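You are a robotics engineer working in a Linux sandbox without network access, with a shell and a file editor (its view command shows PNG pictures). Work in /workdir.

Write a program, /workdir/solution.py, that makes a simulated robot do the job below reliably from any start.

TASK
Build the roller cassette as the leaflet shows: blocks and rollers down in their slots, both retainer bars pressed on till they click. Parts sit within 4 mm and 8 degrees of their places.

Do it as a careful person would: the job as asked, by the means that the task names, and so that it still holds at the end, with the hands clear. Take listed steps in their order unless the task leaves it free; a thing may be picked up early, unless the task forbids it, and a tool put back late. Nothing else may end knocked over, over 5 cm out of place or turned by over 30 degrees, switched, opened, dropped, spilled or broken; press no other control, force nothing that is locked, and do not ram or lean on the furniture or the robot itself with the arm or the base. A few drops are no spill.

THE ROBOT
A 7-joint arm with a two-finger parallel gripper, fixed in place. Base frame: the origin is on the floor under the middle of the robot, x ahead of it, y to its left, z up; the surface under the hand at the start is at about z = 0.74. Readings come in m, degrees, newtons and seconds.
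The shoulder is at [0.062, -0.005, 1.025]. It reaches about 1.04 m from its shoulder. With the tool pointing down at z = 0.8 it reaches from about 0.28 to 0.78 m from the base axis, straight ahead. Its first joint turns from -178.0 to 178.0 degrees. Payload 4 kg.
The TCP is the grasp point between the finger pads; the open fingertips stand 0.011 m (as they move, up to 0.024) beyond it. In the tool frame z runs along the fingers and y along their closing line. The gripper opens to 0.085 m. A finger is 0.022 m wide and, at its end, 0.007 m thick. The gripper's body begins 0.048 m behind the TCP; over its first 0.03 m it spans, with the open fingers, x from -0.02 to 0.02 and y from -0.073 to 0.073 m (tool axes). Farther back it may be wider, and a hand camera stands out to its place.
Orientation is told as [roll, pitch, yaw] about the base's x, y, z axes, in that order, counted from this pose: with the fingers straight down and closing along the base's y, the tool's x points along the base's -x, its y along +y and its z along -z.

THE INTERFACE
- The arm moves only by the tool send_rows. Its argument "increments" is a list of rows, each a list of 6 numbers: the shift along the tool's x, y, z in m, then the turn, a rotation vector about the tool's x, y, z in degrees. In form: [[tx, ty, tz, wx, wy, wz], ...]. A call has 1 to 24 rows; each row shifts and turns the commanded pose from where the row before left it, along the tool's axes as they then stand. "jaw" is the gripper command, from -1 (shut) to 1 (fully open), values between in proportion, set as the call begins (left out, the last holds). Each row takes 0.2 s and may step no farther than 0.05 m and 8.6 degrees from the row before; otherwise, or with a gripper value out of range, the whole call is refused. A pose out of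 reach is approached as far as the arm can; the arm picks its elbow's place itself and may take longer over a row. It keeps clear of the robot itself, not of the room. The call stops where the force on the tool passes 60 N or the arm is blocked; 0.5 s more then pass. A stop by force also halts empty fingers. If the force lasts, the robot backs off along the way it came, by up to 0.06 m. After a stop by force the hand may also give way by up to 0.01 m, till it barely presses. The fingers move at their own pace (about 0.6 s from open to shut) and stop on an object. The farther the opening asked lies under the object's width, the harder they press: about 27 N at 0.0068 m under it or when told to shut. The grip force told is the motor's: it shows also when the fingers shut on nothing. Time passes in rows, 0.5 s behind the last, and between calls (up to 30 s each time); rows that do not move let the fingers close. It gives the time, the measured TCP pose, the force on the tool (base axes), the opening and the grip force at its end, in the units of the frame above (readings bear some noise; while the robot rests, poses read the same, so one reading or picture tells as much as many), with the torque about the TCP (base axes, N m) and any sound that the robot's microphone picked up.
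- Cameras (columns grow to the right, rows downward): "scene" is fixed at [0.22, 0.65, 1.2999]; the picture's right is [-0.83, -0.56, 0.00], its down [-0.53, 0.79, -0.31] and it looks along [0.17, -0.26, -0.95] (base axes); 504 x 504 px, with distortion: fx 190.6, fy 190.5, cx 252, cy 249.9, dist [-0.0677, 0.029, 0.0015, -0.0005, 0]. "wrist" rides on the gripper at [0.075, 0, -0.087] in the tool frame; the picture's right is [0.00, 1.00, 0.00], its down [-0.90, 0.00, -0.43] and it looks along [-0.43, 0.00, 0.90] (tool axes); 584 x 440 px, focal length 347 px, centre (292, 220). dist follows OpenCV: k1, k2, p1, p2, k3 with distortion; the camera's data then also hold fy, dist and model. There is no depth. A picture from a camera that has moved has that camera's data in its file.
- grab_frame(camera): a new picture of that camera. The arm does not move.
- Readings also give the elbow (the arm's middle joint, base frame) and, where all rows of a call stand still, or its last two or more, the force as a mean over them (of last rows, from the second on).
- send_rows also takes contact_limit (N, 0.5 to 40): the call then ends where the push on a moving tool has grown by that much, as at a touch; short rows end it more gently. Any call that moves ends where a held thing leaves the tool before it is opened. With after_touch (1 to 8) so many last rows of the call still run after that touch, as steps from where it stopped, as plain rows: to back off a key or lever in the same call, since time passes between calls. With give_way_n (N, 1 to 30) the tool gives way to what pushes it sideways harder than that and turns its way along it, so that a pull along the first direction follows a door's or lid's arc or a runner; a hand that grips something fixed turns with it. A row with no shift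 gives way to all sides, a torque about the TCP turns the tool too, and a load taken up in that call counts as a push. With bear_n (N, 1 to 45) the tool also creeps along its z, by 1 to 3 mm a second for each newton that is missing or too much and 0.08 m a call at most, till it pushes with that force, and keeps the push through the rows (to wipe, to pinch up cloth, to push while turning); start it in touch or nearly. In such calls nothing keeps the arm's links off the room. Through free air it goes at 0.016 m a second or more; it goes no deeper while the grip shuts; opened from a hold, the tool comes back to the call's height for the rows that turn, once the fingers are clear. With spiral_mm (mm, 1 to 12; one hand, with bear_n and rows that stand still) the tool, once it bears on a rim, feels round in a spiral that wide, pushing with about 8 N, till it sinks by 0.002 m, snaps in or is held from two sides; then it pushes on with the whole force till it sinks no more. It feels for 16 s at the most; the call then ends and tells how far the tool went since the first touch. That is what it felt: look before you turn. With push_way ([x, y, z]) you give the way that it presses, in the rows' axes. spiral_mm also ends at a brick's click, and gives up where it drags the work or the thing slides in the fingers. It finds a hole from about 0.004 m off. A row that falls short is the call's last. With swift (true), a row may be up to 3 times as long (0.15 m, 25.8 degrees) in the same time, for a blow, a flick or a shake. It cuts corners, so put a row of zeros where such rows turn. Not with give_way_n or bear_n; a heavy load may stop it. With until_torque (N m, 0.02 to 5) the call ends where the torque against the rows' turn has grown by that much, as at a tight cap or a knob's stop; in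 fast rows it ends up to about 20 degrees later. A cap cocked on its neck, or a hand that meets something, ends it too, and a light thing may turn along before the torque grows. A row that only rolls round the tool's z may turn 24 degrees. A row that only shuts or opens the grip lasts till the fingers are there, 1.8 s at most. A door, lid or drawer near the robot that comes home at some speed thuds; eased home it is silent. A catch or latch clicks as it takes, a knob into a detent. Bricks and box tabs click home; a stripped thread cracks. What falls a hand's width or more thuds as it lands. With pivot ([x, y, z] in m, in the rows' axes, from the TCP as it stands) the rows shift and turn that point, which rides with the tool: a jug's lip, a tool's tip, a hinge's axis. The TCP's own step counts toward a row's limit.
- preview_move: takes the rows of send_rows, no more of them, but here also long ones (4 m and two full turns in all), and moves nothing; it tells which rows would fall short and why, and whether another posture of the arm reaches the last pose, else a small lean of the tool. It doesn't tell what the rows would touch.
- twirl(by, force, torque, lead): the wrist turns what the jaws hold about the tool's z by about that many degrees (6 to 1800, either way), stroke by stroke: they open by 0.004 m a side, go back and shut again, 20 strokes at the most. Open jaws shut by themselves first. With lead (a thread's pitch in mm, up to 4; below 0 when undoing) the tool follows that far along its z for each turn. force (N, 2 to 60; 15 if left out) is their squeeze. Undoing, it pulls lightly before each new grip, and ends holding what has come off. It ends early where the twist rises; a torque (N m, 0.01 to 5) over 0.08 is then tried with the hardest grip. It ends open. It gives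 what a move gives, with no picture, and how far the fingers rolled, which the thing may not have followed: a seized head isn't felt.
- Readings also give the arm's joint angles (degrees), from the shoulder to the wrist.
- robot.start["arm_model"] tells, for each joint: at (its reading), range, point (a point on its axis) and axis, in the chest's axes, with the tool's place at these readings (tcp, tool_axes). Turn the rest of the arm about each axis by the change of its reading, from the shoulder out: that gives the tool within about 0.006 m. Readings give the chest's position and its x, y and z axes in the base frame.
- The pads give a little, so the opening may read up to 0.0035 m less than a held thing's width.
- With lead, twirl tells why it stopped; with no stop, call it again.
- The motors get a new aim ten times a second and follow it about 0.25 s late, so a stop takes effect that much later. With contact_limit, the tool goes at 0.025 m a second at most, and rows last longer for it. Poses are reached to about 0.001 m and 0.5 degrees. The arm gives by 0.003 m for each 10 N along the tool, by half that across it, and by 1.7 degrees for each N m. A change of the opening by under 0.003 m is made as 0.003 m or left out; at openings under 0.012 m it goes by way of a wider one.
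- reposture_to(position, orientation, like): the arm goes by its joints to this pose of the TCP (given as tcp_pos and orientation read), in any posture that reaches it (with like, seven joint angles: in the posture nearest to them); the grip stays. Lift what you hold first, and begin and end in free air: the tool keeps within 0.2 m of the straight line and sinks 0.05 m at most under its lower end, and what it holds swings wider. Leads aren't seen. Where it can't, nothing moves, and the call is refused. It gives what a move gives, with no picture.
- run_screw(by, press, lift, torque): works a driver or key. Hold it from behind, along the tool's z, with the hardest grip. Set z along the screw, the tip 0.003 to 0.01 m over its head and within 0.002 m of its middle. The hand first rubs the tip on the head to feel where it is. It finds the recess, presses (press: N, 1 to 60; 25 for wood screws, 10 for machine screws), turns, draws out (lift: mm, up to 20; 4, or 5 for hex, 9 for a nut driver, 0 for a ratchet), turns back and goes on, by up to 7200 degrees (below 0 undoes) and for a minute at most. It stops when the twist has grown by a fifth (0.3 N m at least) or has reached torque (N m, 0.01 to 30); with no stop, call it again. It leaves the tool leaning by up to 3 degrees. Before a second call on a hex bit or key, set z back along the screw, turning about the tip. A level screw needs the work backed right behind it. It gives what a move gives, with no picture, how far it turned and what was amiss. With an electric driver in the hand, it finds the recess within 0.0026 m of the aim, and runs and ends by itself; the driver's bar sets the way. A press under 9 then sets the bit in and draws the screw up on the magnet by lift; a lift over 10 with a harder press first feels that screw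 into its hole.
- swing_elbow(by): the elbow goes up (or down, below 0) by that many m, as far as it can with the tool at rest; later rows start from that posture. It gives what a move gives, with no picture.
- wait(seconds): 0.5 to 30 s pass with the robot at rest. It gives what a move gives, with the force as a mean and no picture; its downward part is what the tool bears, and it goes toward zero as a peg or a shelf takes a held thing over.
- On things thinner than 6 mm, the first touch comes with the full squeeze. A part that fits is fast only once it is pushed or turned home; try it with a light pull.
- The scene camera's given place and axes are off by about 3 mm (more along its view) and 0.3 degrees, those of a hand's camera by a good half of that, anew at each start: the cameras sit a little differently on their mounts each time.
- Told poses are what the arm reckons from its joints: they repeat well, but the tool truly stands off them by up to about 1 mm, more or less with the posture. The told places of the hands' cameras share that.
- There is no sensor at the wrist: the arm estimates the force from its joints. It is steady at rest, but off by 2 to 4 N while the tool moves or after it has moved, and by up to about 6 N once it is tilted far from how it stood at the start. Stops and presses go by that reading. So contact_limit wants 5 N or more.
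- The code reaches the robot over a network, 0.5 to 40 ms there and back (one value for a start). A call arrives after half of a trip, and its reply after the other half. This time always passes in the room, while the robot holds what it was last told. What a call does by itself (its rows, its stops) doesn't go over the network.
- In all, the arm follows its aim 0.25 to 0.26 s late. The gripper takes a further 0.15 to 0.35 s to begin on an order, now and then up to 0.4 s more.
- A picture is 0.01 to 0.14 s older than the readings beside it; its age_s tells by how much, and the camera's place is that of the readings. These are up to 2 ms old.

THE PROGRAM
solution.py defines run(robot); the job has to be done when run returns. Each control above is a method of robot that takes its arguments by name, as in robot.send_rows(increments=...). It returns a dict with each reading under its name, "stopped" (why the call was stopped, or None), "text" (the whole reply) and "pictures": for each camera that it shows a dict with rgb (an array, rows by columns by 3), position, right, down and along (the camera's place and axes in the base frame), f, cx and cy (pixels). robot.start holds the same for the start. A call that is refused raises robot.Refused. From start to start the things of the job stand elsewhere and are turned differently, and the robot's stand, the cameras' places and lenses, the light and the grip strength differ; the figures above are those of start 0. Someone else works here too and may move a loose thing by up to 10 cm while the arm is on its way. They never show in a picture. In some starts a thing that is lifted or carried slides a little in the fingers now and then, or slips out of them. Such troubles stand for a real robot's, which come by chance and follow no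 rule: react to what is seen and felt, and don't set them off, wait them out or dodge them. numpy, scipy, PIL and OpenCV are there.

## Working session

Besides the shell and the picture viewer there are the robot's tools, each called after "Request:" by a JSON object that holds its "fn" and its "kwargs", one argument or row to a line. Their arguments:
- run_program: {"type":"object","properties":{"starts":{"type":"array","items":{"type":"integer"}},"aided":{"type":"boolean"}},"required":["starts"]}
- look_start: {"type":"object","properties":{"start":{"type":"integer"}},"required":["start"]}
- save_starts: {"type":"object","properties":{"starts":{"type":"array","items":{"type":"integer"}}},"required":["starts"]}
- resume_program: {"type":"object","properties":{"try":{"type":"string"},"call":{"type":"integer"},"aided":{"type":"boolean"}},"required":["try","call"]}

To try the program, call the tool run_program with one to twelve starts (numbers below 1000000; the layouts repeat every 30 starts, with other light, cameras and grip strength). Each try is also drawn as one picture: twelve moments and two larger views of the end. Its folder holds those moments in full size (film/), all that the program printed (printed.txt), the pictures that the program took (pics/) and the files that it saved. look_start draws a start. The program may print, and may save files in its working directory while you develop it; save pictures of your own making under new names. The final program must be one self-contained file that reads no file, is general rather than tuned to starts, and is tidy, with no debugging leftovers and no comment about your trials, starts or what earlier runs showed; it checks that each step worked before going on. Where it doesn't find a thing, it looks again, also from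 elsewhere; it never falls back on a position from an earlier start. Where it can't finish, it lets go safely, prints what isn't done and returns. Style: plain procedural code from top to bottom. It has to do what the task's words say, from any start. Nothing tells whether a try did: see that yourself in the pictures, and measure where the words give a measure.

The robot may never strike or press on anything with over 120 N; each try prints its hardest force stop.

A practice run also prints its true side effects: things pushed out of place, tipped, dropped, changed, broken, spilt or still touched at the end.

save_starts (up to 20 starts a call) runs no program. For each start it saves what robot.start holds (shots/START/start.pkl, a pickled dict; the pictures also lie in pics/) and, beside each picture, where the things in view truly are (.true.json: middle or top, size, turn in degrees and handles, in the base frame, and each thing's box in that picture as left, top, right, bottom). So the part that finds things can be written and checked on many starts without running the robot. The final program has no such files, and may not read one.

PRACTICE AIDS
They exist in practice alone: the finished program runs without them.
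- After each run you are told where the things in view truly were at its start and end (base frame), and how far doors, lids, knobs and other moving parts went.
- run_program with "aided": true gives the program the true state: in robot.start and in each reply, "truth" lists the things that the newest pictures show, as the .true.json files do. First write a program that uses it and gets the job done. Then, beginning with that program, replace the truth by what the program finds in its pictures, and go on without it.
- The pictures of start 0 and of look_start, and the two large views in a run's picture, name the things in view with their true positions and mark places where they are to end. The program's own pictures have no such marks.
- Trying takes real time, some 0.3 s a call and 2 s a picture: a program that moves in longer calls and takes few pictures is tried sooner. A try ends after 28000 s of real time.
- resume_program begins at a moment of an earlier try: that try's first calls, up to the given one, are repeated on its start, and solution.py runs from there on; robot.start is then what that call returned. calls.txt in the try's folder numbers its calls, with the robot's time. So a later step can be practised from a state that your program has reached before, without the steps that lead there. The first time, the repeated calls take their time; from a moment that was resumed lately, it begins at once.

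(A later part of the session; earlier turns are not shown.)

```bash
cd /workdir; cat src/d_know.py src/c_motion.py
```

```text
# ---------------------------------------------------------------- keeping track of things

def assembled(job):
    return [thing(kind, job.frame.pose @ seat) for kind, seat in job.placed]


def in_hand(job):
    return [thing(job.held.kind, job.tool @ job.held.offset)] if job.held else []


def all_things(job, but=None):
    things = [job.frame, job.cradle, job.leaflet] + assembled(job) + job.loose
    return [item for item in things if item is not None and item is not but]


def parts_of(job, kind):
    """The loose parts of a kind that have been seen from two places, the nearest to the frame first."""
    parts = [part for part in job.loose if part.kind == kind and part.sure]
    return sorted(parts, key=lambda part: apart(part.pose, job.frame.pose))


def forget(job, part):
    job.loose = [other for other in job.loose if other is not part]
    job.last_seen[part.kind] = middle_of(part)[:2]


def off_ground(job, points):
    """How far points lie outside the area where things stood at first. Beyond it may be an edge or a wall."""
    return (np.asarray(points)[..., :2] @ job.ground.equations[:, :2].T + job.ground.equations[:, 2]).max(-1)


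def ground_spots(job, step, margin):
    ranges = [np.arange(low - 0.2, high + 0.2, step) for low, high in zip(job.ground.min_bound, job.ground.max_bound)]
    spots = np.array(list(product(*ranges)))
    return spots[off_ground(job, spots) < margin]


def shown_share(view, item, others=()):
    """How much of a thing's edges the view shows, of those that face the camera."""
    middle = middle_of(item) - view.camera[:3, 3]
    aimed = altered(view, free=np.ones_like(view.free), f=view.f / 3,
                    camera=turned(view.camera, rotation_onto(view.camera[:3, 2], middle), view.camera[:3, 3]))
    whole = len(visible_edges(aimed, item.model, item.pose).points)
    return len(visible_edges(view, item.model, item.pose, others).points) / max(whole, 1)


def find_large(job, views, kind, middle, within, yaws, others=()):
    options = []
    for T in seek_large(views, SIGNATURES[kind], job.table, middle, within, yaws):
        view = max(views, key=lambda view: visible_edges(view, MODELS[kind], T).weights.sum())
        T = fit([view], MODELS[kind], T, ON_TABLE, others, spans=(6, 5, 4, 3, 2, 1.5, 1.5))
        item = thing(kind, pose(*T[:2, 3], job.table, heading(T[:3, 0])))
        options.append((evidence(view, item, others), item))
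    merit, item = max(options, key=lambda option: option[0])
    return item if merit > 10 else None


def review_large(job, views):
    """Follows the frame or the cradle, with what lies in it, if the views show that it has been moved."""
    for item in (job.frame, job.cradle):
        others = all_things(job, item) + in_hand(job)
        view = max(views, key=lambda view: shown_share(view, item, others))
        if shown_share(view, item, others) > 0.3 and score(view, item.model, item.pose, others) < 0.25:
            yaws = heading(item.pose[:3, 0]) + np.arange(-60, 60, 2)
            found = find_large(job, views, item.kind, item.pose[:2, 3], 0.15, yaws, in_hand(job))
            if found:
                for part in job.loose:
                    if (abs(apply(inverse(item.pose), middle_of(part))[:2]) < item.model.high[:2]).all():
                        part.pose = found.pose @ inverse(item.pose) @ part.pose
                item.pose = found.pose


def shine(views, roller):
    """How bright a roller's body gets in some views, against the pictures as a whole."""
    points = apply(roller.pose, MM * np.array(list(product(range(-45, 46, 5), range(-7, 8, 2), [0]))))
    shades = []
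    for view in views:
        pixels = project(view, points)
        greens = sample(view.image, pixels[None])[0, unmasked(view.free, pixels), 1]
        shades += list(greens / np.median(view.image[..., 1]))
    return np.percentile(shades or [0], 80)


def cradle_rollers(job, views):
    """The rollers in the cradle: the thick roll in the end seat, and of the rest the darker two are rubber."""
    rollers = [thing("metal roller", job.cradle.pose @ pose(0, y * MM, 0.030)) for y in CRADLE_SEATS]
    by_shade = sorted(rollers[:4], key=lambda roller: shine(views, roller))
    kinds = ["rubber roller"] * 2 + ["metal roller"] * 2 + ["adhesive roll"]
    return [thing(kind, roller.pose, seen_from=0.25) for kind, roller in zip(kinds, by_shade + rollers[4:])]


def review_parts(job, view):
    """Corrects the loose parts that a view shows, and forgets those that it should show and doesn't."""
    eye = view.camera[:3, 3]
    for part in list(job.loose):
        others = all_things(job, part) + in_hand(job)
        distance = norm(middle_of(part) - eye)
        if distance > 0.62 or shown_share(view, part, others) < 0.6:
            continue
        roller = family(part.kind) == "roller"
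        yaws = (0, -10, 10) if family(part.kind) == "block" else (0, -2, 2, -4, 4)
        seen = match_lying(crisp(view) if roller else view, part, yaws, others)
        if seen.quality > (0.25 if roller else 0.38):
            part.sure = part.sure or norm(eye - part.first_eye) > 0.1
            if distance < max(part.seen_from, 0.25):
                part.pose, part.seen_from = seen.pose, distance
        elif distance < min(max(1.2 * part.seen_from, 0.3), 0.5):
            forget(job, part)


def stands_free(job, part):
    """Tells whether a part's middle lies clear of all the known things."""
    return clearance(middle_of(part)[None], all_things(job)) > (0.002 if part.sure else 0.008)


def note_parts(job, view):
    """Brings the list of loose parts up to date with a view."""
    review_parts(job, view)
    for part in standing_parts(view, job.table, all_things(job) + in_hand(job)):
        part.sure, part.first_eye = False, view.camera[:3, 3]
        part.seen_from = norm(middle_of(part) - part.first_eye)
        if stands_free(job, part):
            job.loose.append(part)


def survey(job):
    """Finds the frame, the cradle, the leaflet and the loose parts."""
    picture = job.robot.start["pictures"]["scene"]
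    scene = make_view(picture, camera_pose(picture))
    middle = onto_level(scene, scene.centre, job.table)
    cradle = seek_large([scene], SIGNATURES["cradle"], job.table, middle, 0.5, np.arange(0, 360, 2))[0]
    first, views = bearing(job, cradle), []
    middle = station(job, first - 20, 0.5, 0, 0)[:2, 3]
    for offsets, facing in (((18, -7, -32, -57), -90), ((-57, -35, -13, 9, 31), 90)):
        for offset in offsets:
            travel(job, station(job, first + offset, 0.56, 0.33, facing), jaw=1)
            views.append(look(job))
        job.frame = find_large(job, views, "frame", middle, 0.45, np.arange(0, 180, 2))
        job.cradle = find_large(job, views, "cradle", middle, 0.5, np.arange(0, 360, 2))
        if job.frame and job.cradle:
            break
    else:
        raise Unfinished("the frame or the cradle was not found")
    direction = bearing(job, job.frame.pose)
    for offset in (0, -25, 25):
        job.leaflet = find_large(job, views, "leaflet", station(job, direction, 0.8, 0, 0)[:2, 3], 0.3,
                                 direction - 90 + np.arange(-50, 50, 1.5))
        if job.leaflet:
            break
        travel(job, station(job, direction + offset, 0.55, 0.3, 180))
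        views.append(look(job))
    job.loose = cradle_rollers(job, views)
    for view in views:
        note_parts(job, view)
    for view in views:
        review_parts(job, view)
    sure = [item for item in [job.frame, job.cradle] + job.loose if item.sure]
    job.ground = ConvexHull(np.concatenate([corners_of(item)[:, :2] for item in sure]))


def look_round(job, spot, height):
    """Two views of a spot from opposite sides. The hand stays over the known ground and off the leaflet."""
    centre = job.frame.pose[:2, 3]
    way = np.linspace(spot, centre, 40)
    above = pose(*way[np.argmax(off_ground(job, way) < -0.03)])
    distance = min(radius(job, above), 0.6)
    aside = spot - station(job, bearing(job, above), distance, 0, 0)[:2, 3]
    turn = 90 if norm(aside) < 0.05 else np.clip((heading(aside) - bearing(job, above) + 90) % 180, 25, 155)
    views = []
    for facing in sorted((turn - 180, turn), key=lambda facing: abs(wrap(facing + 180) - twist(job, job.tool))):
        T = within_reach(job, station(job, bearing(job, above), distance, height + 0.4 * min(norm(aside), 0.25), facing))
        while clearance(apply(T, hand_points(0.085)), all_things(job)) < 0.015:
            T = drawn_in(job, pose(z=0.01) @ T, 0.01)
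        travel(job, T, **({} if job.held else {"jaw": 1}))
        views.append(look(job))
    review_large(job, views)
    return views


def note_fallen(job, views, kind, wanted):
    """Adds parts of a kind that two views show, however and on whatever they lie."""
    for part in fallen_parts(views, kind, job.table, all_things(job)):
        if family(kind) == "roller":
            part.pose = unrolled(part.pose)
            if (shine(views, part) < 0.55) != (kind == "rubber roller"):
                continue
        if stands_free(job, part) and len(parts_of(job, kind)) < wanted:
            part.seen_from = norm(middle_of(part) - views[0].camera[:3, 3])
            job.loose.append(part)


def search(job, kind, wanted):
    """Looks for missing parts of a kind: first where one was last seen, then all over the table."""
    likely = [job.last_seen.pop(kind)] if kind in job.last_seen else []
    likely += [middle_of(part)[:2] for part in job.loose if part.kind == kind and not part.sure]
    near = likely[0] if likely else job.tool[:2, 3]
    others = sorted(ground_spots(job, 0.19, 0.16), key=lambda spot: norm(spot - near))
    for spot, height in [(spot, 0.17) for spot in likely] + [(spot, 0.22) for spot in others]:
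        views = look_round(job, spot, height)
        for view in views:
            review_parts(job, view)
        if len(parts_of(job, kind)) < wanted:
            note_fallen(job, views, kind, wanted)
        for view in views:
            note_parts(job, view)
        if len(parts_of(job, kind)) >= wanted:
            return
    raise Unfinished(f"a {kind} was not found")


def locate_frame(job, view, others):
    """Fits the frame anew. Tells whether it still stands about where it did."""
    others, model = assembled(job) + others, job.frame.model
    tries = [fit([view], model, job.frame.pose, (5, 5, 0.01, 0.01, 0.01, 3), others, spans=spans)
             for spans in ((8, 6, 4, 3, 2, 1.5, 1.5), (3, 2, 1.5, 1.5))]
    T = max(tries, key=lambda T: score(view, model, T, others))
    if score(view, model, T, others) < 0.25:
        return False
    job.frame.pose = pose(*T[:2, 3], job.table, heading(T[:3, 0]))
    return True


def measure_hold(job, view):
    """Fits the held part between the fingers, where it may have slid or swung. Tells how well it was seen."""
    held = job.held
    part = thing(held.kind, job.tool @ held.first_offset)
    fingers = SimpleNamespace(pose=job.tool, model=solid_model(finger_slabs(held.width)))
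    along_tool = abs(held.offset[:3, :3].T)
    freedom = np.r_[along_tool @ [0.4, 0.4, 0.6], along_tool @ [0.4, 1, 0.6]]

    def slid(sinks, swings, sides=(0,)):
        swung = [turned(part.pose, swing * job.tool[:3, 1], middle_of(part)) for swing in swings]
        return [pose(*(job.tool[:3, 0] * side - [0, 0, sink]) * MM) @ T for sink, side, T in product(sinks, sides, swung)]

    # The camera judges distance poorly, so a change of place is believed only where it explains the picture better.
    swings = range(-42, 43, 7) if family(part.kind) == "block" else range(-6, 7, 3)
    guesses = [([part.pose, job.tool @ held.offset], 0), (slid(range(-4, 23), swings), 0.04),
               (slid(range(-2, 21, 2), swings, np.arange(-12, 13, 1.5)), 0.08)]
    if family(part.kind) == "block":
        guesses.append((slid((0, 4, 8, 12), range(50, 311, 10), range(-12, 13, 2)), 0.14))
    seen, merit = None, -np.inf
    for starts, doubt in guesses:
        if merit + doubt < 0.72:
            option = match(view, part.kind, starts, 0, freedom, [fingers], True)
            if option.quality - doubt > merit:
                seen, merit = option, option.quality - doubt
    held.offset = inverse(job.tool) @ seen.pose
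    return seen.quality


# ---------------------------------------------------------------- moving

UPPER_ARM, FOREARM, WRIST = 0.4207, 0.3143, 0.3095
ARM_REACH = 0.729
CARRY_HEIGHT = 0.155


class Unfinished(Exception):
    """The job can't be carried on."""


class Dropped(Exception):
    """The part has left the fingers."""


def tool_pose(reading):
    roll, pitch, yaw = reading["orientation"]
    return pose(*reading["tcp_pos"], yaw, pitch, roll) @ DOWN


def bearing(job, T):
    """The direction of a pose from the shoulder."""
    return heading(T[:3, 3] - job.shoulder)


def radius(job, T):
    return norm(T[:2, 3] - job.shoulder[:2])


def stretch(job, T):
    """The distance from shoulder to wrist that a tool pose asks for."""
    return norm(apply(T, [0, 0, -WRIST]) - job.shoulder)


def wrist_angles(job, T):
    """Roughly the last three joints' angles for a tool pose, with the elbow up; the first two without sign."""
    reach = apply(T, [0, 0, -WRIST]) - job.shoulder
    side, length = unit(np.cross([0, 0, 1], reach)), norm(reach)
    droop = np.arccos(min(1, (FOREARM ** 2 + length ** 2 - UPPER_ARM ** 2) / (2 * FOREARM * length)))
    forearm = Rotation.from_rotvec(droop * side).apply(reach)
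    hinge = np.cross(forearm, T[:3, 2])
    return (angle_between(hinge, side), angle_between(forearm, T[:3, 2]),
            heading([-hinge @ T[:3, 1], hinge @ T[:3, 0]]))


def twist(job, T):
    return wrist_angles(job, T)[2]


def drawn_in(job, T, distance):
    """The pose, shifted toward the robot by some distance."""
    return pose(*(job.shoulder[:2] - T[:2, 3]) * max(distance, 0) / radius(job, T)) @ T


def within_reach(job, T):
    while stretch(job, T) > ARM_REACH and radius(job, T) > 0.3:
        T = drawn_in(job, T, max(stretch(job, T) - ARM_REACH, MM))
    return T


def raised(job, T):
    """The pose, lifted to a height that clears the frame."""
    return within_reach(job, pose(z=max(0, job.table + CARRY_HEIGHT - T[2, 3])) @ T)


def leaned(job, T):
    """The pose, leaned toward the robot about the fingertips as far as is needed to reach it."""
    axis = unit(np.cross(T[:3, 3] - job.shoulder, [0, 0, 1]))
    for _ in range(100):
        if stretch(job, T) <= ARM_REACH:
            break
        T = turned(T, 0.2 * axis, apply(T, [0, 0, 0.02]))
    return T


def straightened(T):
    """The tool pose, set upright if it leans steeply."""
    steep = angle_between(T[:3, 2], [0, 0, -1]) > 32
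    return turned(T, rotation_onto(T[:3, 2], [0, 0, -1]), T[:3, 3]) if steep else T


def station(job, direction, distance, height, facing):
    """A tool pose above the table, with the camera standing that far round from straight outward."""
    return pose(*job.shoulder[:2], job.table, direction) @ pose(distance, 0, height, facing) @ DOWN


def send(job, batch, **options):
    """Sends the tool through up to 24 poses, one to a row. Tells whether it got through."""
    rows = [step_between(A, B).round(6).tolist() for A, B in zip([job.aim] + batch, batch)]
    job.reading = job.robot.send_rows(increments=rows, **options)
    job.tool = tool_pose(job.reading)
    heard = str(job.reading.get("heard"))
    job.clicked = (job.clicked or "snap" in heard or "click" in heard) and "pop" not in heard
    miss = step_between(batch[-1], job.tool)
    if job.reading["stopped"] or norm(miss[:3]) > 0.02 or norm(miss[3:]) > 4:
        job.aim = job.tool
        return False
    # In free air the tool stands where it was sent, under load it gives way.
    loaded = norm(job.reading["contact_force"]) > 5
    job.aim = batch[-1] if loaded else batch[-1] @ screw(miss * [1, 1, 1, 0.4, 0.4, 0.4])
    return True


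def follow(job, poses, **options):
    """Sends the tool through poses and watches over the grip. Tells whether it got through."""
    for first in range(0, len(poses), 24):
        arrived = send(job, poses[first:first + 24], **options)
        if job.held and not grip_fits(job, job.held.width):
            raise Dropped
        if not arrived:
            job.bumps += any(words in str(job.reading["stopped"]) for words in ("its limit", "blocked"))
            if job.bumps > 1:
                job.bumps = 0
                raise Unfinished("the hand ran into something that was not seen")
            return False
    return True


def grip_fits(job, width):
    return -0.005 < job.reading["finger_gap"] - width < 0.003


def line(A, B, stride=0.03):
    step = step_between(A, B)
    count = int(max(norm(step[:3]) / stride, norm(step[3:]) / 7)) + 1
    return [A @ screw(step * (k + 1) / count) for k in range(count)]


def arc(job, A, B):
    """Poses round the robot from A to B, turning the way that the last joint allows."""
    joint = job.reading["joint angles"][6]
    turn = twist(job, B) - joint - wrap(twist(job, A) - joint)
    swing = wrap(bearing(job, B) - bearing(job, A))

    def swung(T, share):
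        return turned(turned(T, [0, 0, turn * share], T[:3, 3]), [0, 0, swing * share], job.shoulder)

    rest = step_between(A, swung(B, -1))
    count = int(max((np.radians(abs(swing)) * 0.7 + norm(rest[:3])) / 0.04,
                    (abs(swing + turn) + norm(rest[3:])) / 7, abs(turn) / 8)) + 1
    return [swung(A @ screw(rest * (k + 1) / count), (k + 1) / count) for k in range(count)]


def move(job, T, stride=0.03, **options):
    return follow(job, line(job.aim, T, stride) + [T], **options)


def lower(job, T, force, **options):
    """Moves in a straight line till it touches. Tells whether it got there untouched."""
    return follow(job, line(job.aim, T, 0.005), contact_limit=force, **options)


def settle(job, T):
    """Goes to a pose in free air and takes up what the joints lag behind."""
    for _ in range(4):
        if not move(job, T, 0.02):
            return False
        miss = step_between(job.tool, T)
        if norm(miss[:3]) < 0.4 * MM and norm(miss[3:]) < 0.35:
            break
    return True


def travel(job, T, **options):
    """Goes to a pose at a height that clears the frame, and keeps in from the leaflet on the way."""
    start, end = raised(job, job.aim), raised(job, T)
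    middle = [start, end]
    if apart(start, end) > 0.06 or norm(step_between(start, end)[3:]) > 30:
        middle = [within_reach(job, straightened(drawn_in(job, U, radius(job, U) - 0.58))) for U in middle]
    path = line(job.aim, start) + line(start, middle[0]) + arc(job, *middle) + line(middle[1], end)
    path = [B for A, B in zip([job.aim] + path, path) if not np.allclose(A, B, atol=1e-4)]
    if follow(job, path + [end], **options) and lower(job, T, 12):
        return move(job, T)
    move(job, raised(job, job.aim))
    return False


def jaw_for(gap):
    return float(np.clip(gap / 0.0428 - 1, -1, 1))


def set_jaw(job, gap):
    """Brings the fingers to an opening, or onto what lies between them."""
    follow(job, [job.aim], jaw=jaw_for(gap))


def look(job):
    picture = job.robot.grab_frame(camera="wrist")["pictures"]["wrist"]
    return make_view(picture, job.tool @ job.mount, job.tool, job.reading["finger_gap"])


def begin(robot):
    """Sets up what is kept through the job, and finds the hand camera's true place."""
    start, picture = robot.start, robot.start["pictures"]["wrist"]
    job = SimpleNamespace(robot=robot, reading=start, tool=tool_pose(start), aim=tool_pose(start), table=0.7385,
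                          frame=None, cradle=None, leaflet=None, loose=[], placed=[], ground=[], last_seen={},
                          held=None, clicked=False, bumps=0)
    chest = np.eye(4)
    chest[:3, :3], chest[:3, 3] = np.transpose(start["chest axes"]), start["chest position"]
    joints = start["arm_model"]["point"]
    job.shoulder = apply(chest, [joints[0][0], joints[0][1], joints[1][2]])
    view = make_view(picture, camera_pose(picture), job.tool, start["finger_gap"])
    job.mount, quality = calibrate(view, start["finger_gap"])
    return job
```

```bash
cd /workdir; cat src/b_vision.py src/b_vision2.py
```

```text
# ---------------------------------------------------------------- pictures

def camera_pose(picture):
    T = pose(*picture["position"])
    T[:3, :3] = Rotation.from_matrix(np.c_[picture["right"], picture["down"], picture["along"]]).as_matrix()
    return T


def make_view(picture, camera, tool=None, gap=None):
    """A picture without distortion, with its place, its edge field and the part that the fingers leave free."""
    f, cx, cy = picture["f"], picture["cx"] - 0.5, picture["cy"] - 0.5
    image = picture["rgb"].astype(np.float32)
    if "dist" in picture:
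        lens = np.array([[f, 0, cx], [0, picture["fy"], cy], [0, 0, 1]])
        image = cv2.undistort(image, lens, np.array(picture["dist"], float), None,
                              np.array([[f, 0, cx], [0, f, cy], [0, 0, 1]]))
    image = cv2.GaussianBlur(image, (0, 0), 0.7)
    view = SimpleNamespace(image=image, camera=camera, tool=tool, f=f, centre=np.array([cx, cy]),
                           field=edge_field(image), chance=0.3, inside=np.zeros(image.shape[:2], np.uint8))
    view.inside[4:-4, 4:-4] = 1
    fingers = np.zeros_like(view.inside)
    for corners in [] if tool is None else finger_slabs(gap):
        outline = project(view, apply(tool, corners)).round().astype(np.int32)
        cv2.fillConvexPoly(fingers, cv2.convexHull(outline), 1)
    view.free = view.inside * (1 - cv2.dilate(fingers, np.ones((5, 5), np.uint8)))
    return view


def gradient_of(image):
    return cv2.Sobel(image, cv2.CV_32F, 1, 0) + 1j * cv2.Sobel(image, cv2.CV_32F, 0, 1)


def edge_field(image):
    """Per pixel, the edge's normal at twice its angle; clear edges have length 1, grain nearly 0."""
    gradient = gradient_of(image)
    power = norm(gradient) ** 2
    field = (gradient ** 2).sum(2) / (power + 6 * np.median(power) + 40)
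    return np.dstack([field.real, field.imag]).astype(np.float32)


def altered(original, **changes):
    return SimpleNamespace(**{**vars(original), **changes})


def crisp(view):
    """The view without the soft edges of shadows and highlights."""
    sharpness = norm(gradient_of(view.image)) / np.hypot(norm(gradient_of(cv2.GaussianBlur(view.image, (0, 0), 1.5))), 1)
    return altered(view, field=view.field * np.clip((sharpness[..., None] - 1) / 0.4, 0, 1), chance=0.15)


def project(view, points):
    local = apply(inverse(view.camera), points)
    return view.centre + view.f * local[..., :2] / np.maximum(local[..., 2:], 1e-3)


def onto_level(view, pixels, z):
    """Where the rays through some pixels meet the level z."""
    flat = (np.asarray(pixels, float) - view.centre) / view.f
    rays = np.concatenate([flat, np.ones_like(flat[..., :1])], -1) @ view.camera[:3, :3].T
    return view.camera[:3, 3] + rays * (z - view.camera[2, 3]) / np.minimum(rays[..., 2:], -1e-3)


def sample(image, pixels, how=cv2.INTER_LINEAR):
    """The image at a table of pixel positions; zero beyond its border."""
    return cv2.remap(image, pixels.astype(np.float32), None, how)


def unmasked(mask, pixels):
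    return sample(mask, pixels[None], cv2.INTER_NEAREST)[0] > 0


def behind(faces, points, eye):
    """Tells which points a convex solid hides from the eye."""
    here = faces[:, :3] @ points.T + faces[:, 3:] + 0.05 * MM
    slope = faces[:, :3] @ eye[:, None] + faces[:, 3:] + 0.05 * MM - here
    crossing = -here / np.where(abs(slope) < 1e-12, 1e-12, slope)
    return np.where(slope < 0, crossing, 0).max(0).clip(0) < np.where(slope > 0, crossing, 1).min(0).clip(None, 1)


def hidden_by(model, points, eye):
    hidden = behind(model.box, points, eye)
    if hidden.any():
        hidden[hidden] = np.any([behind(faces, points[hidden], eye) for faces in model.solids], axis=0)
    return hidden


def visible_edges(view, model, T, others=(), held=False):
    """The model's edge points that the view shows, with their pixels, normals and weights."""
    eye = apply(inverse(T), view.camera[:3, 3])
    points, tangents = [model.points], [model.tangents]
    for a, b, radius in model.rods:
        x = np.arange(a + model.spacing / 2, b, model.spacing)
        for s in SIDES:
            angle = np.arctan2(eye[2], eye[1]) + s * np.arccos(min(1, radius / norm(eye[1:])))
            points.append(np.c_[x, np.tile(radius * np.array([np.cos(angle), np.sin(angle)]), (len(x), 1))])
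            tangents.append(np.tile([1.0, 0, 0], (len(x), 1)))
    points, tangents = np.concatenate(points), np.concatenate(tangents)
    world = apply(T, points)
    pixels = project(view, world)
    shown = unmasked(view.inside if held else view.free, pixels) & ~hidden_by(model, points, eye)
    for other in others:
        back = inverse(other.pose)
        shown[shown] = ~hidden_by(other.model, apply(back, world[shown]), apply(back, view.camera[:3, 3]))
    points, pixels = points[shown], pixels[shown]
    along = project(view, apply(T, points + 0.01 * model.spacing * tangents[shown])) - pixels
    length = norm(along) + 1e-9
    return SimpleNamespace(points=points, pixels=pixels, normals=along[:, ::-1] * [-1, 1] / length[:, None],
                           weights=np.minimum(100 * length / 3, 1))


def agreement(field, edges, shifts):
    """For each shift in pixels, common or one to a point, how well the picture's edges lie along the model's."""
    if edges.weights.sum() < 5:
        return np.zeros(len(shifts))
    nx, ny = edges.normals.T
    wanted = np.c_[nx * nx - ny * ny, 2 * nx * ny] * edges.weights[:, None] / edges.weights.sum()
    return (sample(field, edges.pixels + np.reshape(shifts, (len(shifts), -1, 2))) * wanted).sum((1, 2))


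def score(view, model, T, others=(), held=False):
    return agreement(view.field, visible_edges(view, model, T, others, held), [[0, 0]])[0]


def nearest_edges(image, pixels, normals, span):
    """How far along its normal the picture's edge lies from each pixel, and how strong it is."""
    steps = np.arange(-span - 1.5, span + 1.6, 0.5)
    line = pixels[:, None] + steps[None, :, None] * normals[:, None]
    sideways = (normals[:, ::-1] * [-1, 1])[:, None]
    profile = sum(sample(image, line + k * sideways, cv2.INTER_CUBIC) for k in (-1, 0, 1)) / 3
    slope = norm(profile[:, 2:] - profile[:, :-2])
    before, here, after, steps = slope[:, :-2], slope[:, 1:-1], slope[:, 2:], steps[2:-2]
    merit = ((here >= before) & (here > after)) * np.sqrt(here) * np.exp(-0.5 * (steps / (0.6 * span)) ** 2)
    best = np.arange(len(pixels)), merit.argmax(1)
    bend = np.minimum(before[best] - 2 * here[best] + after[best], -1e-6)
    return steps[best[1]] + 0.25 * (before[best] - after[best]) / bend, here[best] * (merit[best] > 0)


def edge_marks(view, model, T, others, held, span):
    """The model's edge points in a view, with how far off the picture's edge lies and how far that is trusted."""
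    marks = visible_edges(view, model, T, others, held)
    marks.view, marks.offsets, marks.trust = view, np.zeros(len(marks.points)), np.zeros(len(marks.points))
    if len(marks.points) >= 10:
        marks.offsets, strength = nearest_edges(view.image, marks.pixels, marks.normals, span)
        marks.trust = marks.weights * np.clip((strength - 2) / 10, 0, 1) ** 2
    return marks


def misses(marked, T):
    return np.concatenate([((project(m.view, apply(T, m.points)) - m.pixels) * m.normals).sum(1) - m.offsets
                           for m in marked])


def fit(views, model, start, freedom, others=(), held=False, spans=(4, 3, 2, 1.5, 1.5)):
    """Draws a pose onto the edges in some views.

    freedom tells how far it may be expected to lie from start: mm along, then degrees about its own axes.
    """
    scale = np.array(freedom, float) * [MM, MM, MM, 1, 1, 1]
    x = np.zeros(6)
    for span in spans:
        marked = [edge_marks(view, model, start @ screw(x * scale), others, held, span) for view in views]
        trust = np.concatenate([marks.trust for marks in marked])
        for _ in range(2):
            r = misses(marked, start @ screw(x * scale))
            J = np.stack([(misses(marked, start @ screw((x + 1e-3 * e) * scale)) - r) / 1e-3 for e in np.eye(6)], 1)
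            w = trust / (1 + (r / (0.3 * span)) ** 2)
            x = x - np.linalg.solve(J.T @ (J * w[:, None]) + np.eye(6), J.T @ (w * r) + x)
    return start @ screw(x * scale)


def calibrate(view, gap):
    """The camera's true place on the tool, from the edges of the wide open finger pads."""
    y = gap / 2 / MM
    lines = [((11, 6.6, -24), (11, 6.6, -13), 8), ((11, 1.53, -24), (11, 1.53, 7.5), 20),
             ((11, 2.1, -24.85), (11, 6, -24.85), 6), ((11, 2.1, 9.1), (11, 6, 9.1), 6),
             ((-10.9, 0, -8), (-10.9, 0, 6), 12), ((11, 6.6, 4), (11, 6.6, 8), 5)]
    points, tangents = [], []
    for (a, b, count), s in product(lines, SIDES):
        a, b = (np.add(end, [0, y, 0]) * [1, s, 1] * MM for end in (a, b))
        points += list(np.linspace(a, b, count))
        tangents += [(b - a) / norm(b - a)] * count
    pads = solid_model([PALM], points=np.array(points), tangents=np.array(tangents), rods=[], spacing=2 * MM)
    tries = [fit([view], pads, view.tool @ pose(x, 0, z), (2, 2, 2, 0.15, 0.15, 0.15), held=True,
                 spans=(8, 6, 4, 3, 2, 1.5, 1.5)) for x, z in product((-2 * MM, 0, 2 * MM), repeat=2)]
    seen = max(tries, key=lambda T: score(view, pads, T, held=True))
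    return inverse(seen) @ view.camera, score(view, pads, seen, held=True)


# ---------------------------------------------------------------- finding the large things

def level_field(views, z, x, y):
    """The edges of some views as they would lie on the level z, over a grid."""
    total, count = 0, 0
    for view in views:
        pixels = project(view, np.dstack([x, y, np.full_like(x, z)]))
        free = sample(view.free, pixels, cv2.INTER_NEAREST)
        field = sample(view.field, pixels)
        normal = np.sqrt(field[..., 0] + 1j * field[..., 1])
        by_y, by_x = np.gradient(pixels, axis=(0, 1))
        on_level = sum(axis * (normal.real * g[..., 0] + normal.imag * g[..., 1])
                       for axis, g in ((1, by_x), (1j, by_y)))
        total = total + free * (on_level * abs(normal) / (abs(on_level) + 1e-9)) ** 2
        count = count + free
    return gaussian_filter(total / np.maximum(count, 1), 1.3).astype(np.complex64)


def rectangle(x, y, z):
    corners = [(x[0], y[0]), (x[1], y[0]), (x[1], y[1]), (x[0], y[1])]
    return [(corners[i], corners[(i + 1) % 4], z) for i in range(4)]


def roller_lines(kind, z):
    (_, half, thick), (_, end, thin) = MODELS[kind].rods[:2] / MM
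    shafts = [((half * s, thin * q), (end * s, thin * q), z) for s, q in product(SIDES, SIDES)]
    return rectangle((-half, half), (-thick, thick), z) + shafts


# The level lines (from, to, height) by which each large thing is sought.
SIGNATURES = {
    "frame": rectangle((-110, 110), (-60, 60), 9) + [
        line for s, q in product(SIDES, SIDES) for y, z in (((30, 50), 84), ((4, 12), 84), ((12, 30), 13))
        for line in 2 * rectangle((80 * s, 90 * s), (y[0] * q, y[1] * q), z)],
    "cradle": [((x, -132), (x, 132), 31) for x in (-91, -83, 83, 91)] + [
        line for y, r in zip(CRADLE_SEATS, (12, 12, 12, 12, 23)) for line in 2 * rectangle((-55, 55), (y - r, y + r), 31)],
    "leaflet": [((-213, y / 2), (213, y / 2), round(2 + 0.866 * y)) for y in (0, 0, 9, 92, 176, 259, 305)] + [
        ((x, y / 2 - 10), (x, y / 2 + 10), round(2 + 0.866 * y)) for x in (-213, -68, 68, 213) for y in (9, 92, 176, 259)],
}


def seek_large(views, lines, table, middle, within, yaws, count=6):
    """The likeliest poses of a pattern of lines on the table, within some distance of a point."""
    cell, size = 3.5 * MM, 64 * int((within + 0.25) / 0.112 + 0.8)
    steps = (np.arange(2 * size) - size) * cell / 2
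    x, y = np.meshgrid(middle[0] + steps, middle[1] + steps)
    spectra = {z: fft2(level_field(views, table + z * MM, x, y)[::2, ::2]) for z in {z for _, _, z in lines}}
    found = []
    allowed = np.hypot(x - middle[0], y - middle[1])[::2, ::2] < within
    for yaw in yaws:
        kernels = {z: np.zeros((size, size), np.complex64) for z in spectra}
        for a, b, z in lines:
            a, b = (complex(*end) * np.exp(1j * np.radians(yaw)) * MM / cell for end in (a, b))
            parts = int(abs(b - a) * 2) + 1
            spots = a + (b - a) * (np.arange(parts) + 0.5) / parts
            np.add.at(kernels[z], (spots.imag.round().astype(int), spots.real.round().astype(int)),
                      -(b - a) ** 2 / abs(b - a) / parts)
        votes = ifft2(sum(spectra[z] * fft2(kernels[z]).conj() for z in spectra)).real * allowed
        row, column = np.unravel_index(votes.argmax(), votes.shape)
        found.append((votes.max(), pose(middle[0] + steps[2 * column], middle[1] + steps[2 * row], table, yaw)))
    best = []
    for _, T in sorted(found, key=lambda entry: -entry[0]):
        if all(apart(T, U) > 0.01 or abs(step_between(T, U)[5]) > 8 for U in best):
            best.append(T)
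    return best[:count]


# ---------------------------------------------------------------- finding the loose parts

ON_TABLE = (10, 10, 0.5, 0.1, 0.1, 15)

# The ways a part can lie (pitch, roll), each with the turn after which it repeats.
RESTS = {
    "block": [(0, 0, 180), (0, 180, 180), (90, 0, 360), (0, 90, 360)],
    "bar": [(0, 0, 180), (0, 180, 180), (90, 0, 360)],
}
SHADES = {"low block": "pale", "tall block": "red", "retainer bar": "dark"}


def family(kind):
    return "block" if "block" in kind else "bar" if "bar" in kind else "roller"


def middle_of(part):
    return apply(part.pose, (part.model.low + part.model.high) / 2)


def corners_of(part):
    return apply(part.pose, list(product(*zip(part.model.low, part.model.high))))


def top_axis(T):
    """The direction of the pose's own axis that points most nearly upward."""
    return max(np.r_[T[:3, :3].T, -T[:3, :3].T], key=lambda axis: axis[2])


def unrolled(T):
    """A roller's pose, rolled about its axis till its y is level."""
    return pose(*T[:3, 3], heading(T[:3, 0]), -np.degrees(np.arcsin(T[2, 0])))


def resting(model, pitch, roll):
    """The model's pose when it lies that way on a level, with its middle above the origin."""
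    T = pose(pitch=pitch, roll=roll)
    corners = apply(T, list(product(*zip(model.low, model.high))))
    return pose(*-corners.mean(0)[:2], -corners[:, 2].min()) @ T


def upright_freedom(T, freedom):
    """A freedom told in level axes, in the axes of a part that lies on any of its sides."""
    upright = abs(T[2, :3]).argmax() == np.arange(3)
    return np.r_[np.where(upright, freedom[2], freedom[0]), np.where(upright, freedom[5], freedom[3])]


def silhouette(view, things):
    mask = np.zeros(view.free.shape, np.uint8)
    for item in things:
        for hull in item.model.hulls:
            corners = apply(item.pose, hull)
            if apply(inverse(view.camera), corners)[:, 2].min() > 0.005:
                outline = project(view, corners).clip(-9000, 9000).round().astype(np.int32)
                cv2.fillConvexPoly(mask, cv2.convexHull(outline), 1)
    return cv2.dilate(mask, np.ones((5, 5), np.uint8))


def unexplained(view, known):
    """The view without the edges that the known things account for."""
    claimed = np.zeros(view.field.shape, np.float32)
    for item in known:
        edges = visible_edges(view, item.model, item.pose, [other for other in known if other is not item])
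        reach = 0.6 * item.model.spacing * view.f / norm(view.camera[:3, 3] - item.pose[:3, 3])
        for pixel, (nx, ny) in zip(edges.pixels, edges.normals):
            a, b = ((pixel + s * reach * np.array([-ny, nx])).round().astype(int).tolist() for s in SIDES)
            cv2.line(claimed, a, b, (nx * nx - ny * ny, 2 * nx * ny), 4)
    kept = (claimed * view.field).sum(2) < 0.7 * norm(view.field)
    field = view.field * kept[..., None]
    return altered(view, field=field, soft=cv2.GaussianBlur(field, (0, 0), 0.8))


def blobs(view, table, known):
    """Patches that are paler, redder or darker than the ground round them, with their places and sizes."""
    bare = (view.free > 0) & (silhouette(view, known) == 0)
    if bare.mean() < 0.02:
        return []
    filled = np.where(bare[..., None], view.image, np.median(view.image[bare], axis=0))
    small = cv2.resize(filled, None, fx=0.25, fy=0.25, interpolation=cv2.INTER_AREA).astype(np.uint8)
    window = 2 * int(0.011 * view.f / (view.camera[2, 3] - table)) + 1
    ground = cv2.resize(cv2.medianBlur(small, max(window, 5)), view.free.shape[::-1])
    red, green, _ = np.moveaxis((view.image + 8) / (ground + 8.0), 2, 0)
    reddish = (green < 0.62 * red) & (red > 0.7)
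    found = []
    for shade, mask in (("pale", green > 1.17), ("red", reddish), ("dark", (red < 0.66) & ~reddish)):
        span = 2 * int(window / 5) + 1 if shade == "pale" else 3
        mask = cv2.morphologyEx((mask & bare).astype(np.uint8), cv2.MORPH_CLOSE, np.ones((span, span), np.uint8))
        for contour in cv2.findContours(mask, cv2.RETR_EXTERNAL, cv2.CHAIN_APPROX_SIMPLE)[0]:
            outline = onto_level(view, cv2.convexHull(contour)[:, 0], table + 0.013)[:, :2] / MM
            middle, sides, _ = cv2.minAreaRect(outline.astype(np.float32))
            found.append(SimpleNamespace(shade=shade, spot=np.array(middle) * MM, width=min(sides), length=max(sides)))
    return [blob for blob in found
            if 0.28 < norm(blob.spot) < 0.98 and norm(blob.spot - view.camera[:2, 3]) < view.camera[2, 3] - table]


def blob_fits(blob, kind, slack=1.0):
    """Tells whether a patch has the shade and the size of this kind of part."""
    widths, lengths = ((10, 40), (80, 125)) if family(kind) == "bar" else ((12, 42), (18, 62))
    return (blob.shade == SHADES[kind] and widths[0] / slack < blob.width < widths[1] * slack
            and lengths[0] / slack < blob.length < lengths[1] * slack)


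def evidence(view, part, others, held=False):
    """Counts the part's edges that the picture shows against those that it lacks."""
    edges = visible_edges(view, part.model, part.pose, others, held)
    return (agreement(view.field, edges, [[0, 0]])[0] - view.chance) * edges.weights.sum()


def match(view, kind, starts, within, freedom, others, held=False, count=4):
    """The part that best explains the picture, sought from some poses and up to some mm beside them."""
    model = MODELS[kind]
    per_mm = view.f * MM / norm(view.camera[:3, 3] - starts[0][:3, 3])
    soft = cv2.GaussianBlur(view.field, (0, 0), max(0.7, 0.4 * per_mm))
    steps = np.arange(-within, within + 0.1, max(0.8, 1 / per_mm)) * per_mm
    shifts, tries = np.array(list(product(steps, steps))), []
    for T in starts:
        edges = visible_edges(view, model, T, others if held else (), held)
        votes = agreement(soft, edges, shifts)
        middle = middle_of(thing(kind, T))
        moved = onto_level(view, project(view, middle) + shifts[votes.argmax()], middle[2]) - middle
        tries.append((votes.max() * np.sqrt(edges.weights.sum()), pose(*moved) @ T))
    spans = [max(1.5, k * per_mm) for k in (1.5, 1.2, 0.8, 0.5, 0.5)]
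    options = [thing(kind, fit([view], model, T, freedom, others, held, spans))
               for _, T in sorted(tries, key=lambda entry: -entry[0])[:count]]
    for option in options:
        option.quality = score(view, model, option.pose, others, held)
        option.evidence = evidence(view, option, others, held)
    return max(options, key=lambda option: option.quality if held else option.evidence)


def match_lying(view, part, yaws, others, within=8):
    """Seeks a part near where it is thought to lie, at these turns about the upright."""
    starts = [turned(part.pose, [0, 0, yaw], middle_of(part)) for yaw in yaws]
    return match(view, part.kind, starts, within, upright_freedom(part.pose, ON_TABLE), others)


def match_rest(view, kind, place, rest, others, within=8):
    """Seeks a block or bar that rests in a certain way near a place, at any turn."""
    pitch, roll, period = rest
    part = thing(kind, pose(*place) @ resting(MODELS[kind], pitch, roll))
    return match_lying(view, part, range(0, period, 4 if family(kind) == "bar" else 10), others, within)


def standing_parts(view, table, known):
    """The blocks and bars that a view shows upright on the table, apart from the known things."""
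    found = [match_rest(view, kind, (*blob.spot, table), RESTS[family(kind)][0], known)
             for blob, kind in product(blobs(view, table, known), SHADES) if blob_fits(blob, kind)]
    return [part for part in found if part.quality > 0.42]


def hints(view, kind, table, known):
    """What might be a part of this kind, lying anyhow; from one view its height is only a guess."""
    if family(kind) == "roller":
        found = []
        for z in (MODELS[kind].high[2], MODELS[kind].high[2] + 0.035):
            middle = onto_level(view, view.centre, table)
            for T in seek_large([view], roller_lines(kind, z / MM), table, middle, 0.33, np.arange(0, 180, 2), 3):
                found.append(match_lying(view, thing(kind, pose(z=z) @ T), (0, -2, 2), ()))
        return found
    masked = [item for item in known if item.kind != "frame"]
    return [match_rest(view, kind, (*blob.spot, table), rest, (), 14)
            for blob, rest in product(blobs(view, table, masked), RESTS[family(kind)]) if blob_fits(blob, kind, 1.6)]


def can_rest(part, table, known):
    """Tells whether a part about touches the table or a known thing, without cutting into any."""
    skin = apply(part.pose, part.model.skin)
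    return -2.5 * MM < min(skin[:, 2].min() - table, clearance(skin, known)) < 4 * MM


def along_sight(view, other, part, rises, tilts):
    """Moves and tilts a part in ways that one view can hardly tell, and rates each pose in the other view."""
    middle, length = middle_of(part), part.pose[:3, np.argmax(part.model.high - part.model.low)]
    sight = (view.camera[:3, 3] - middle) / (view.camera[2, 3] - middle[2])
    shifts = MM * np.array([a * sight + b * length for a, b in product(range(-15, 16), range(-4, 5, 2))])
    tries = []
    for rise, tilt in product(rises, [0] if family(part.kind) == "block" else tilts):
        T = pose(*sight * rise) @ turned(part.pose, tilt * unit(np.cross(sight, length)), middle)
        edges = visible_edges(other, part.model, T)
        votes = agreement(other.soft, edges, project(other, apply(T, edges.points) + shifts[:, None]) - edges.pixels)
        tries.append((votes.max() * np.sqrt(edges.weights.sum()), pose(*shifts[votes.argmax()]) @ T))
    return [thing(part.kind, T) for _, T in sorted(tries, key=lambda entry: -entry[0])]


def triangulate(view, other, hint, table, known):
    """The poses on which two views agree, starting from what one of them shows."""
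    rises = table - corners_of(hint)[:, 2].min() + np.array([0.013, 0.043, 0.073])
    freedom = (5, 5, 5, 0.01 if family(hint.kind) == "roller" else 8, 8, 8)
    found = []
    for part in along_sight(view, other, hint, rises, np.arange(-21, 22, 1.5))[:3]:
        for views in ((other, view), (view, other)):
            found.append(part)
            part = along_sight(*views, part, [0], np.arange(-9, 10))[0]
        found.append(part)
    found = [thing(hint.kind, fit([view, other], hint.model, part.pose, freedom, known, spans=(3, 2, 1.5, 1.5)))
             for part in found]
    return [part for part in found if can_rest(part, table, known)]


def fallen_parts(views, kind, table, known):
    """The parts of this kind that two views agree on, apart from the known things, the surest first."""
    hinted = [hints(unexplained(view, known), kind, table, known) for view in views]
    views, found = [unexplained(crisp(view), known) for view in views], []
    for (view, other), options in zip((views, views[::-1]), hinted):
        for hint in sorted(options, key=lambda hint: -hint.evidence)[:8]:
            found += triangulate(view, other, hint, table, known)
    for part in found:
        part.quality = min(score(view, part.model, part.pose, known) for view in views)
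        part.evidence = sum(evidence(view, part, known) for view in views)
    return sorted((part for part in found if part.quality > 0.3 and part.evidence > 45), key=lambda part: -part.evidence)
```

```bash
cd /workdir; cat dbg.py; cat t0.py; cat ev.sh; cat build.sh; cat m3.py; cat t13.py; ls runs | tail -20
```

```text
import pickle as _pickle, time as _time, sys as _sys
_n = [0]; _truth = [None]
_log = open('log.txt', 'w', buffering=1)
_print = print
def print(*a):
    _print(*a, file=_log)
    if str(a[0]).startswith(('Not', 'The')): _print(*a)
def _f(T): return '(%.4f %.4f %.4f y%.1f)' % (*T[:3, 3], heading(T[:3, 0]))
def _v(x, n=1): return '[' + ' '.join('%.*f' % (n, a) for a in x) + ']'
def _s(x): return _v(np.r_[x[:3] * 1e3, x[3:]])
def look(job):
    reply = job.robot.grab_frame(camera="wrist")
    picture = reply["pictures"]["wrist"]
    _n[0] += 1; _truth[0] = reply.get('truth')
    if isinstance(_truth[0], dict): _truth[0] = _truth[0].get('things')
    tag = _sys._getframe(1).f_code.co_name
    with open('v%03d.pkl' % _n[0], 'wb') as f:
        _pickle.dump(dict(picture=picture, tool=job.tool, mount=job.mount, gap=job.reading["finger_gap"], tag=tag, table=job.table,
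            truth=reply.get('truth'), held=vars(job.held) if job.held else None, placed=job.placed, shoulder=job.shoulder,
            frame=job.frame.pose if job.frame else None,
            things=[(t.kind, t.pose) for t in all_things(job)]), f)
    print('  look v%03d %s t=%.0f' % (_n[0], tag, job.reading['time_s']))
    return make_view(picture, job.tool @ job.mount, job.tool, job.reading["finger_gap"])
_follow = follow
_calls = [0]
def follow(job, poses, **o):
    who = _sys._getframe(1).f_code.co_name
    if INJECT and job.held: _inject(job, who, poses, _sys._getframe(2).f_code.co_name)
    try: ok = _follow(job, poses, **o)
    except Dropped:
        print('    DROPPED in', who, _sys._getframe(2).f_code.co_name, _f(job.tool), 'gap%.1f' % (job.reading['finger_gap'] * 1e3), job.reading.get('heard'), (job.reading['stopped'] or '')[:80]); raise
    r = job.reading
    snd = {k: v for k, v in r.items() if 'sound' in k or 'hear' in k}
    if not ok or (who in ('lower', 'set_jaw') and _sys._getframe(2).f_code.co_name != 'travel') or any(snd.values()) or norm(r['contact_force']) > 8 or (job.held and abs(r['finger_gap'] - job.held.width) > .003):
        print('    %s ok=%d t=%.1f miss%s F%s gap%.1f %s %s' % (who, ok, r['time_s'], _s(step_between(poses[-1], job.tool)), _v(r['contact_force']), r['finger_gap'] * 1e3, (r['stopped'] or '').replace('the force on the tool changed by as much as was asked; the commanded pose now lies on the row\'s line, as far along as the tool got', 'touch'), snd or ''))
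        if 'click' in r['text'] or 'thud' in r['text'] or (not ok and not r['stopped']): print('    TEXT', r['text'].replace('\n', ' | '))
    return ok
_survey = survey
def survey(job):
    _survey(job)
    for t in all_things(job): print('  ', t.kind, _f(t.pose), '%.2f' % t.seen_from)
_take = take
def take(job, part, grip):
    print(' take', part.kind, _f(part.pose), 'up%.1f r%.3f' % (part.pose[2, 2], radius(job, part.pose)), 'ax%d p%d r%d' % (grip.axis, grip.pitch, grip.roll), 'tw%.0f' % twist(job, pick_pose(job, part, grip)))
    ok = _take(job, part, grip)
    if not ok: print(' TAKE FAILED')
    return ok
_mh = measure_hold
def measure_hold(job, view):
    before = job.held.offset.copy()
    q = _mh(job, view)
    D = job.held.offset @ inverse(before); c = middle_of(thing(job.held.kind, before))
    extra = ''
    if _truth[0]:
        m = middle_of(in_hand(job)[0]); t = min(_truth[0], key=lambda t: norm(np.array(t['centre']) - m))
        extra = 'ERR' + _v(job.tool[:3, :3].T @ (m - t['centre']) * 1e3)
    print('    hold %s q%.2f d%s rot%s %s' % (job.held.kind[:3], q, _v((apply(D, c) - c) * 1e3), _v(Rotation.from_matrix(D[:3, :3]).as_rotvec(degrees=True)), extra))
    return q
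_lf = locate_frame
def locate_frame(job, view, hand):
    before = job.frame.pose.copy()
    ok = _lf(job, view, hand)
    print('    frame ok=%d q%.2f d%s' % (ok, score(view, job.frame.model, job.frame.pose, assembled(job) + list(hand)), _s(step_between(before, job.frame.pose))))
    return ok
_release = release
def release(job):
    print('    release at', _s(step_between(job.frame.pose, job.tool @ job.held.offset)))
    _release(job)
_np = note_parts
def note_parts(job, view, *a, **k):
    before = [(p, p.pose.copy()) for p in job.loose]
    _np(job, view, *a, **k)
    for p, T in before:
        if not any(p is q for q in job.loose): print('    GONE', p.kind, _f(T))
    for q in job.loose:
        if not any(p is q for p, _ in before): print('    NEW', q.kind, _f(q.pose), 'up%.1f q%.2f' % (q.pose[2, 2], getattr(q, 'quality', 0)))
_pd = put_down
def put_down(job, *a):
    print(' put_down'); return _pd(job, *a)
_ins = insert
def insert(job, seat):
    print(' insert', job.held.kind, _f(seat), 'r%.3f' % radius(job, job.frame.pose @ seat))
    ok = _ins(job, seat)
    print(' -> inserted' if ok else ' -> INSERT FAILED')
    return ok
_sits = sits
def sits(job, kind, seat):
    global fit
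    f0, last = fit, []
    def fit(views, model, start, freedom, others=(), *a, **k):
        T = f0(views, model, start, freedom, others, *a, **k); last[:] = [score(unexplained(views[0], others), model, T, others), step_between(start, T)]; return T
    try: ok = _sits(job, kind, seat)
    finally: fit = f0
    print('    sits=%d %s q%.2f d%s' % (ok, kind, last[0], _s(last[1])))
    return ok
_search = search
def search(job, kind, wanted):
    print(' SEARCH', kind, wanted, len(parts_of(job, kind)))
    _search(job, kind, wanted)
    print(' SEARCH done')
_nf = note_fallen
def note_fallen(job, views, kind, wanted):
    before = list(job.loose); t0 = _time.process_time()
    _nf(job, views, kind, wanted)
    print('    note_fallen %.1fs' % (_time.process_time() - t0))
    for q in job.loose:
        if not any(p is q for p in before): print('    FALLEN', q.kind, _f(q.pose), _v(middle_of(q), 4), 'up%.1f q%.2f ev%.0f' % (q.pose[2, 2], q.quality, q.evidence))
_rp = review_parts
def review_parts(job, view):
    before = list(job.loose)
    _rp(job, view)
    if _sys._getframe(1).f_code.co_name != 'note_parts':
        for p in before:
            if not any(p is q for q in job.loose): print('    GONE', p.kind, _f(p.pose))
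_cal = calibrate
def calibrate(view, gap):
    out = _cal(view, gap); print('calibrate q%.2f' % out[1], _s(step_between(inverse(view.tool) @ view.camera, out[0]))); return out
_cp = choose_plan
def choose_plan(job, kind, seat):
    t0 = _time.process_time(); plan = _cp(job, kind, seat)
    print(' plan %.1fs %s' % (_time.process_time() - t0, 'NONE' if plan is None else 'seat' if plan.seat is not None else 'TABLE')); return plan
_rl = review_large
def review_large(job, views):
    before = [t.pose.copy() for t in (job.frame, job.cradle)]
    _rl(job, views)
    for t, T in zip((job.frame, job.cradle), before):
        if not np.allclose(t.pose, T): print('    LARGE MOVED', t.kind, _s(step_between(T, t.pose)))
_rng = [None]; _dropped = {}
def _inject(job, who, poses, outer):
    if _rng[0] is None: _rng[0] = np.random.default_rng(int(job.robot.start['pictures']['wrist']['rgb'].sum()) % 100000 + SEED)
    rng, kind = _rng[0], job.held.kind
    chance = INJECT.get(kind, 0) * (1 if who == 'travel' else 0.12 if who == 'move' else 0)
    if _dropped.get(kind, 0) >= MOST or rng.random() >= chance: return
    _dropped[kind] = _dropped.get(kind, 0) + 1
    k = int(rng.integers(0, min(len(poses), 24))) + 1
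    if not send(job, poses[:k]): return
    print('    INJECT drop', kind, 'in', who, outer, _f(job.tool))
    send(job, [job.aim], jaw=jaw_for(job.held.width + 0.008)); send(job, [job.aim] * 2)
    send(job, [job.aim], jaw=-1)
    print('    DROPPED (injected)')
    raise Dropped
INJECT = {'low block': .3, 'tall block': .3, 'metal roller': .4, 'rubber roller': .4, 'adhesive roll': .5, 'retainer bar': .5}; SEED = 0; MOST = 2
from dev import *
import time
exec(''.join(open(f).read() for f in sorted(glob.glob('src/*.py'))))
def lv(f):
    d=pickle.load(open(f,'rb')); v=make_view(d['picture'],d['tool']@d['mount'],d['tool'],d['gap']); v.d=d; v.rgb=d['picture']['rgb']; return v
def draw(v,things,s=2,held=False,others=(),gam=.7):
    im=cv2.resize((255*(v.rgb/255)**gam).astype(np.uint8),None,fx=s,fy=s,interpolation=cv2.INTER_CUBIC)
    for t in things:
        for q in visible_edges(v,t.model,t.pose,others,held).pixels: cv2.circle(im,(int((q[0]+.5)*s),int((q[1]+.5)*s)),1,(0,255,255),-1)
    return im
def xy(T): return '(%.4f %.4f %.4f %.1f)'%(*T[:3,3],heading(T[:3,0]))
#!/bin/sh
# events of a run: ev.sh 014_start24 [from] [count]
grep -n "SEARCH \|GONE\|FALLEN\|DROPPED in\|INJECT\|FAILED\|MOVED\|TABLE\|NONE\|sits=0\|NEW\|put_down$\|^Not\|its limit\|blocked\|pop" runs/$1/log.txt | grep -v "SEARCH done" | awk -F: -v a=${2:-33} '$1>a' | cut -c1-130 | head -${3:-60}
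#!/bin/sh
cd /workdir; if [ "$1" = final ]; then cat src/*.py > solution.py; else cat src/*.py dbg.py > solution.py; fi; python -c "import solution"
from t0 import *
import sys
# args: run/N[r][z]  (r = raw, z = zoom on fingers)
ims=[]
for a in sys.argv[1:]:
    d,n=a.split('/'); raw='r' in n; z='z' in n; k=int(n.strip('rz'))
    v=lv(f'runs/{d}/v{k:03d}.pkl'); th=[thing(k,T) for k,T in v.d['things']]
    h=v.d['held']
    if z:
        im=draw(v,[] if raw or not h else [thing(h['kind'],v.tool@h['offset'])],s=3,held=True)[3*205:3*205+440,3*292-292:3*292+292].copy()
    else: im=draw(v,[] if raw else th+([thing(h['kind'],v.tool@h['offset'])] if h else []),s=1)
    cv2.putText(im,a+' '+v.d['tag'],(5,20),0,.6,(255,255,255),2); ims.append(im)
if len(ims)==1: save('m',ims[0],2)
else:
    while len(ims)%2: ims.append(ims[0]*0)
    save('m',np.vstack([np.hstack(ims[i:i+2]) for i in range(0,len(ims),2)]))
from t0 import *
import sys
# in-hand measure + sits scores on recorded views with the new code
def mkjob(v):
    d=v.d; job=SimpleNamespace(tool=d['tool'],table=d['table'],shoulder=d['shoulder'],frame=None,cradle=None,leaflet=None,loose=[],placed=list(d['placed']),held=SimpleNamespace(**d['held']) if d['held'] else None,last_seen={})
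    th=[thing(k,T) for k,T in d['things']]; n=0
    for t in th:
        if t.kind in('frame','cradle','leaflet'): setattr(job,t.kind,t); n+=1
    job.loose=th[n+len(job.placed):]
    return job
if __name__=='__main__':
  if sys.argv[1]=='hold':
    for f in sorted(glob.glob('runs/011*/v*.pkl')):
        d=pickle.load(open(f,'rb'))
        if d['tag']!='sight' or d['held']['kind']!=sys.argv[2]: continue
        v=lv(f); job=mkjob(v); t0=time.time(); before=job.held.offset.copy()
        q=measure_hold(job,v); m=middle_of(in_hand(job)[0]); T=d['truth']; T=T['things'] if isinstance(T,dict) else T
        t=min(T,key=lambda t:norm(np.array(t['centre'])-m))
        print(f[9:-4],'q%.2f'%q,'err',(job.tool[:3,:3].T@(m-t['centre'])*1e3).round(1),'%.1fs'%(time.time()-t0))
  else:
    for f in sorted(glob.glob('runs/011*/v*.pkl')):
        d=pickle.load(open(f,'rb'))
        if d['tag']!='sits': continue
        v=lv(f); job=mkjob(v); n=len(job.placed); kind,seat=steps()[n]; out=[]
        for kind,seat in [steps()[n]]+[s for s in steps()[n+1:] if s[0]==kind]:
            locate_frame(job,v,[thing(kind,job.frame.pose@seat)])
            others=[job.frame]+assembled(job)
            part=thing(kind,fit([v],MODELS[kind],job.frame.pose@seat,(1,1,2,.3,.3,.5),others))
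            out.append('%.2f/%d'%(score(v,part.model,part.pose,others),in_seat(job,part,seat)))
        print(f[9:-4],kind,*out)
011_start3
011_start4
011_start7
011_start9
012_start12
012_start13
012_start14
012_start15
012_start16
012_start18
013_start17
013_start19
013_start20
013_start21
014_start22
014_start23
014_start24
014_start25
014_start26
014_start28
```

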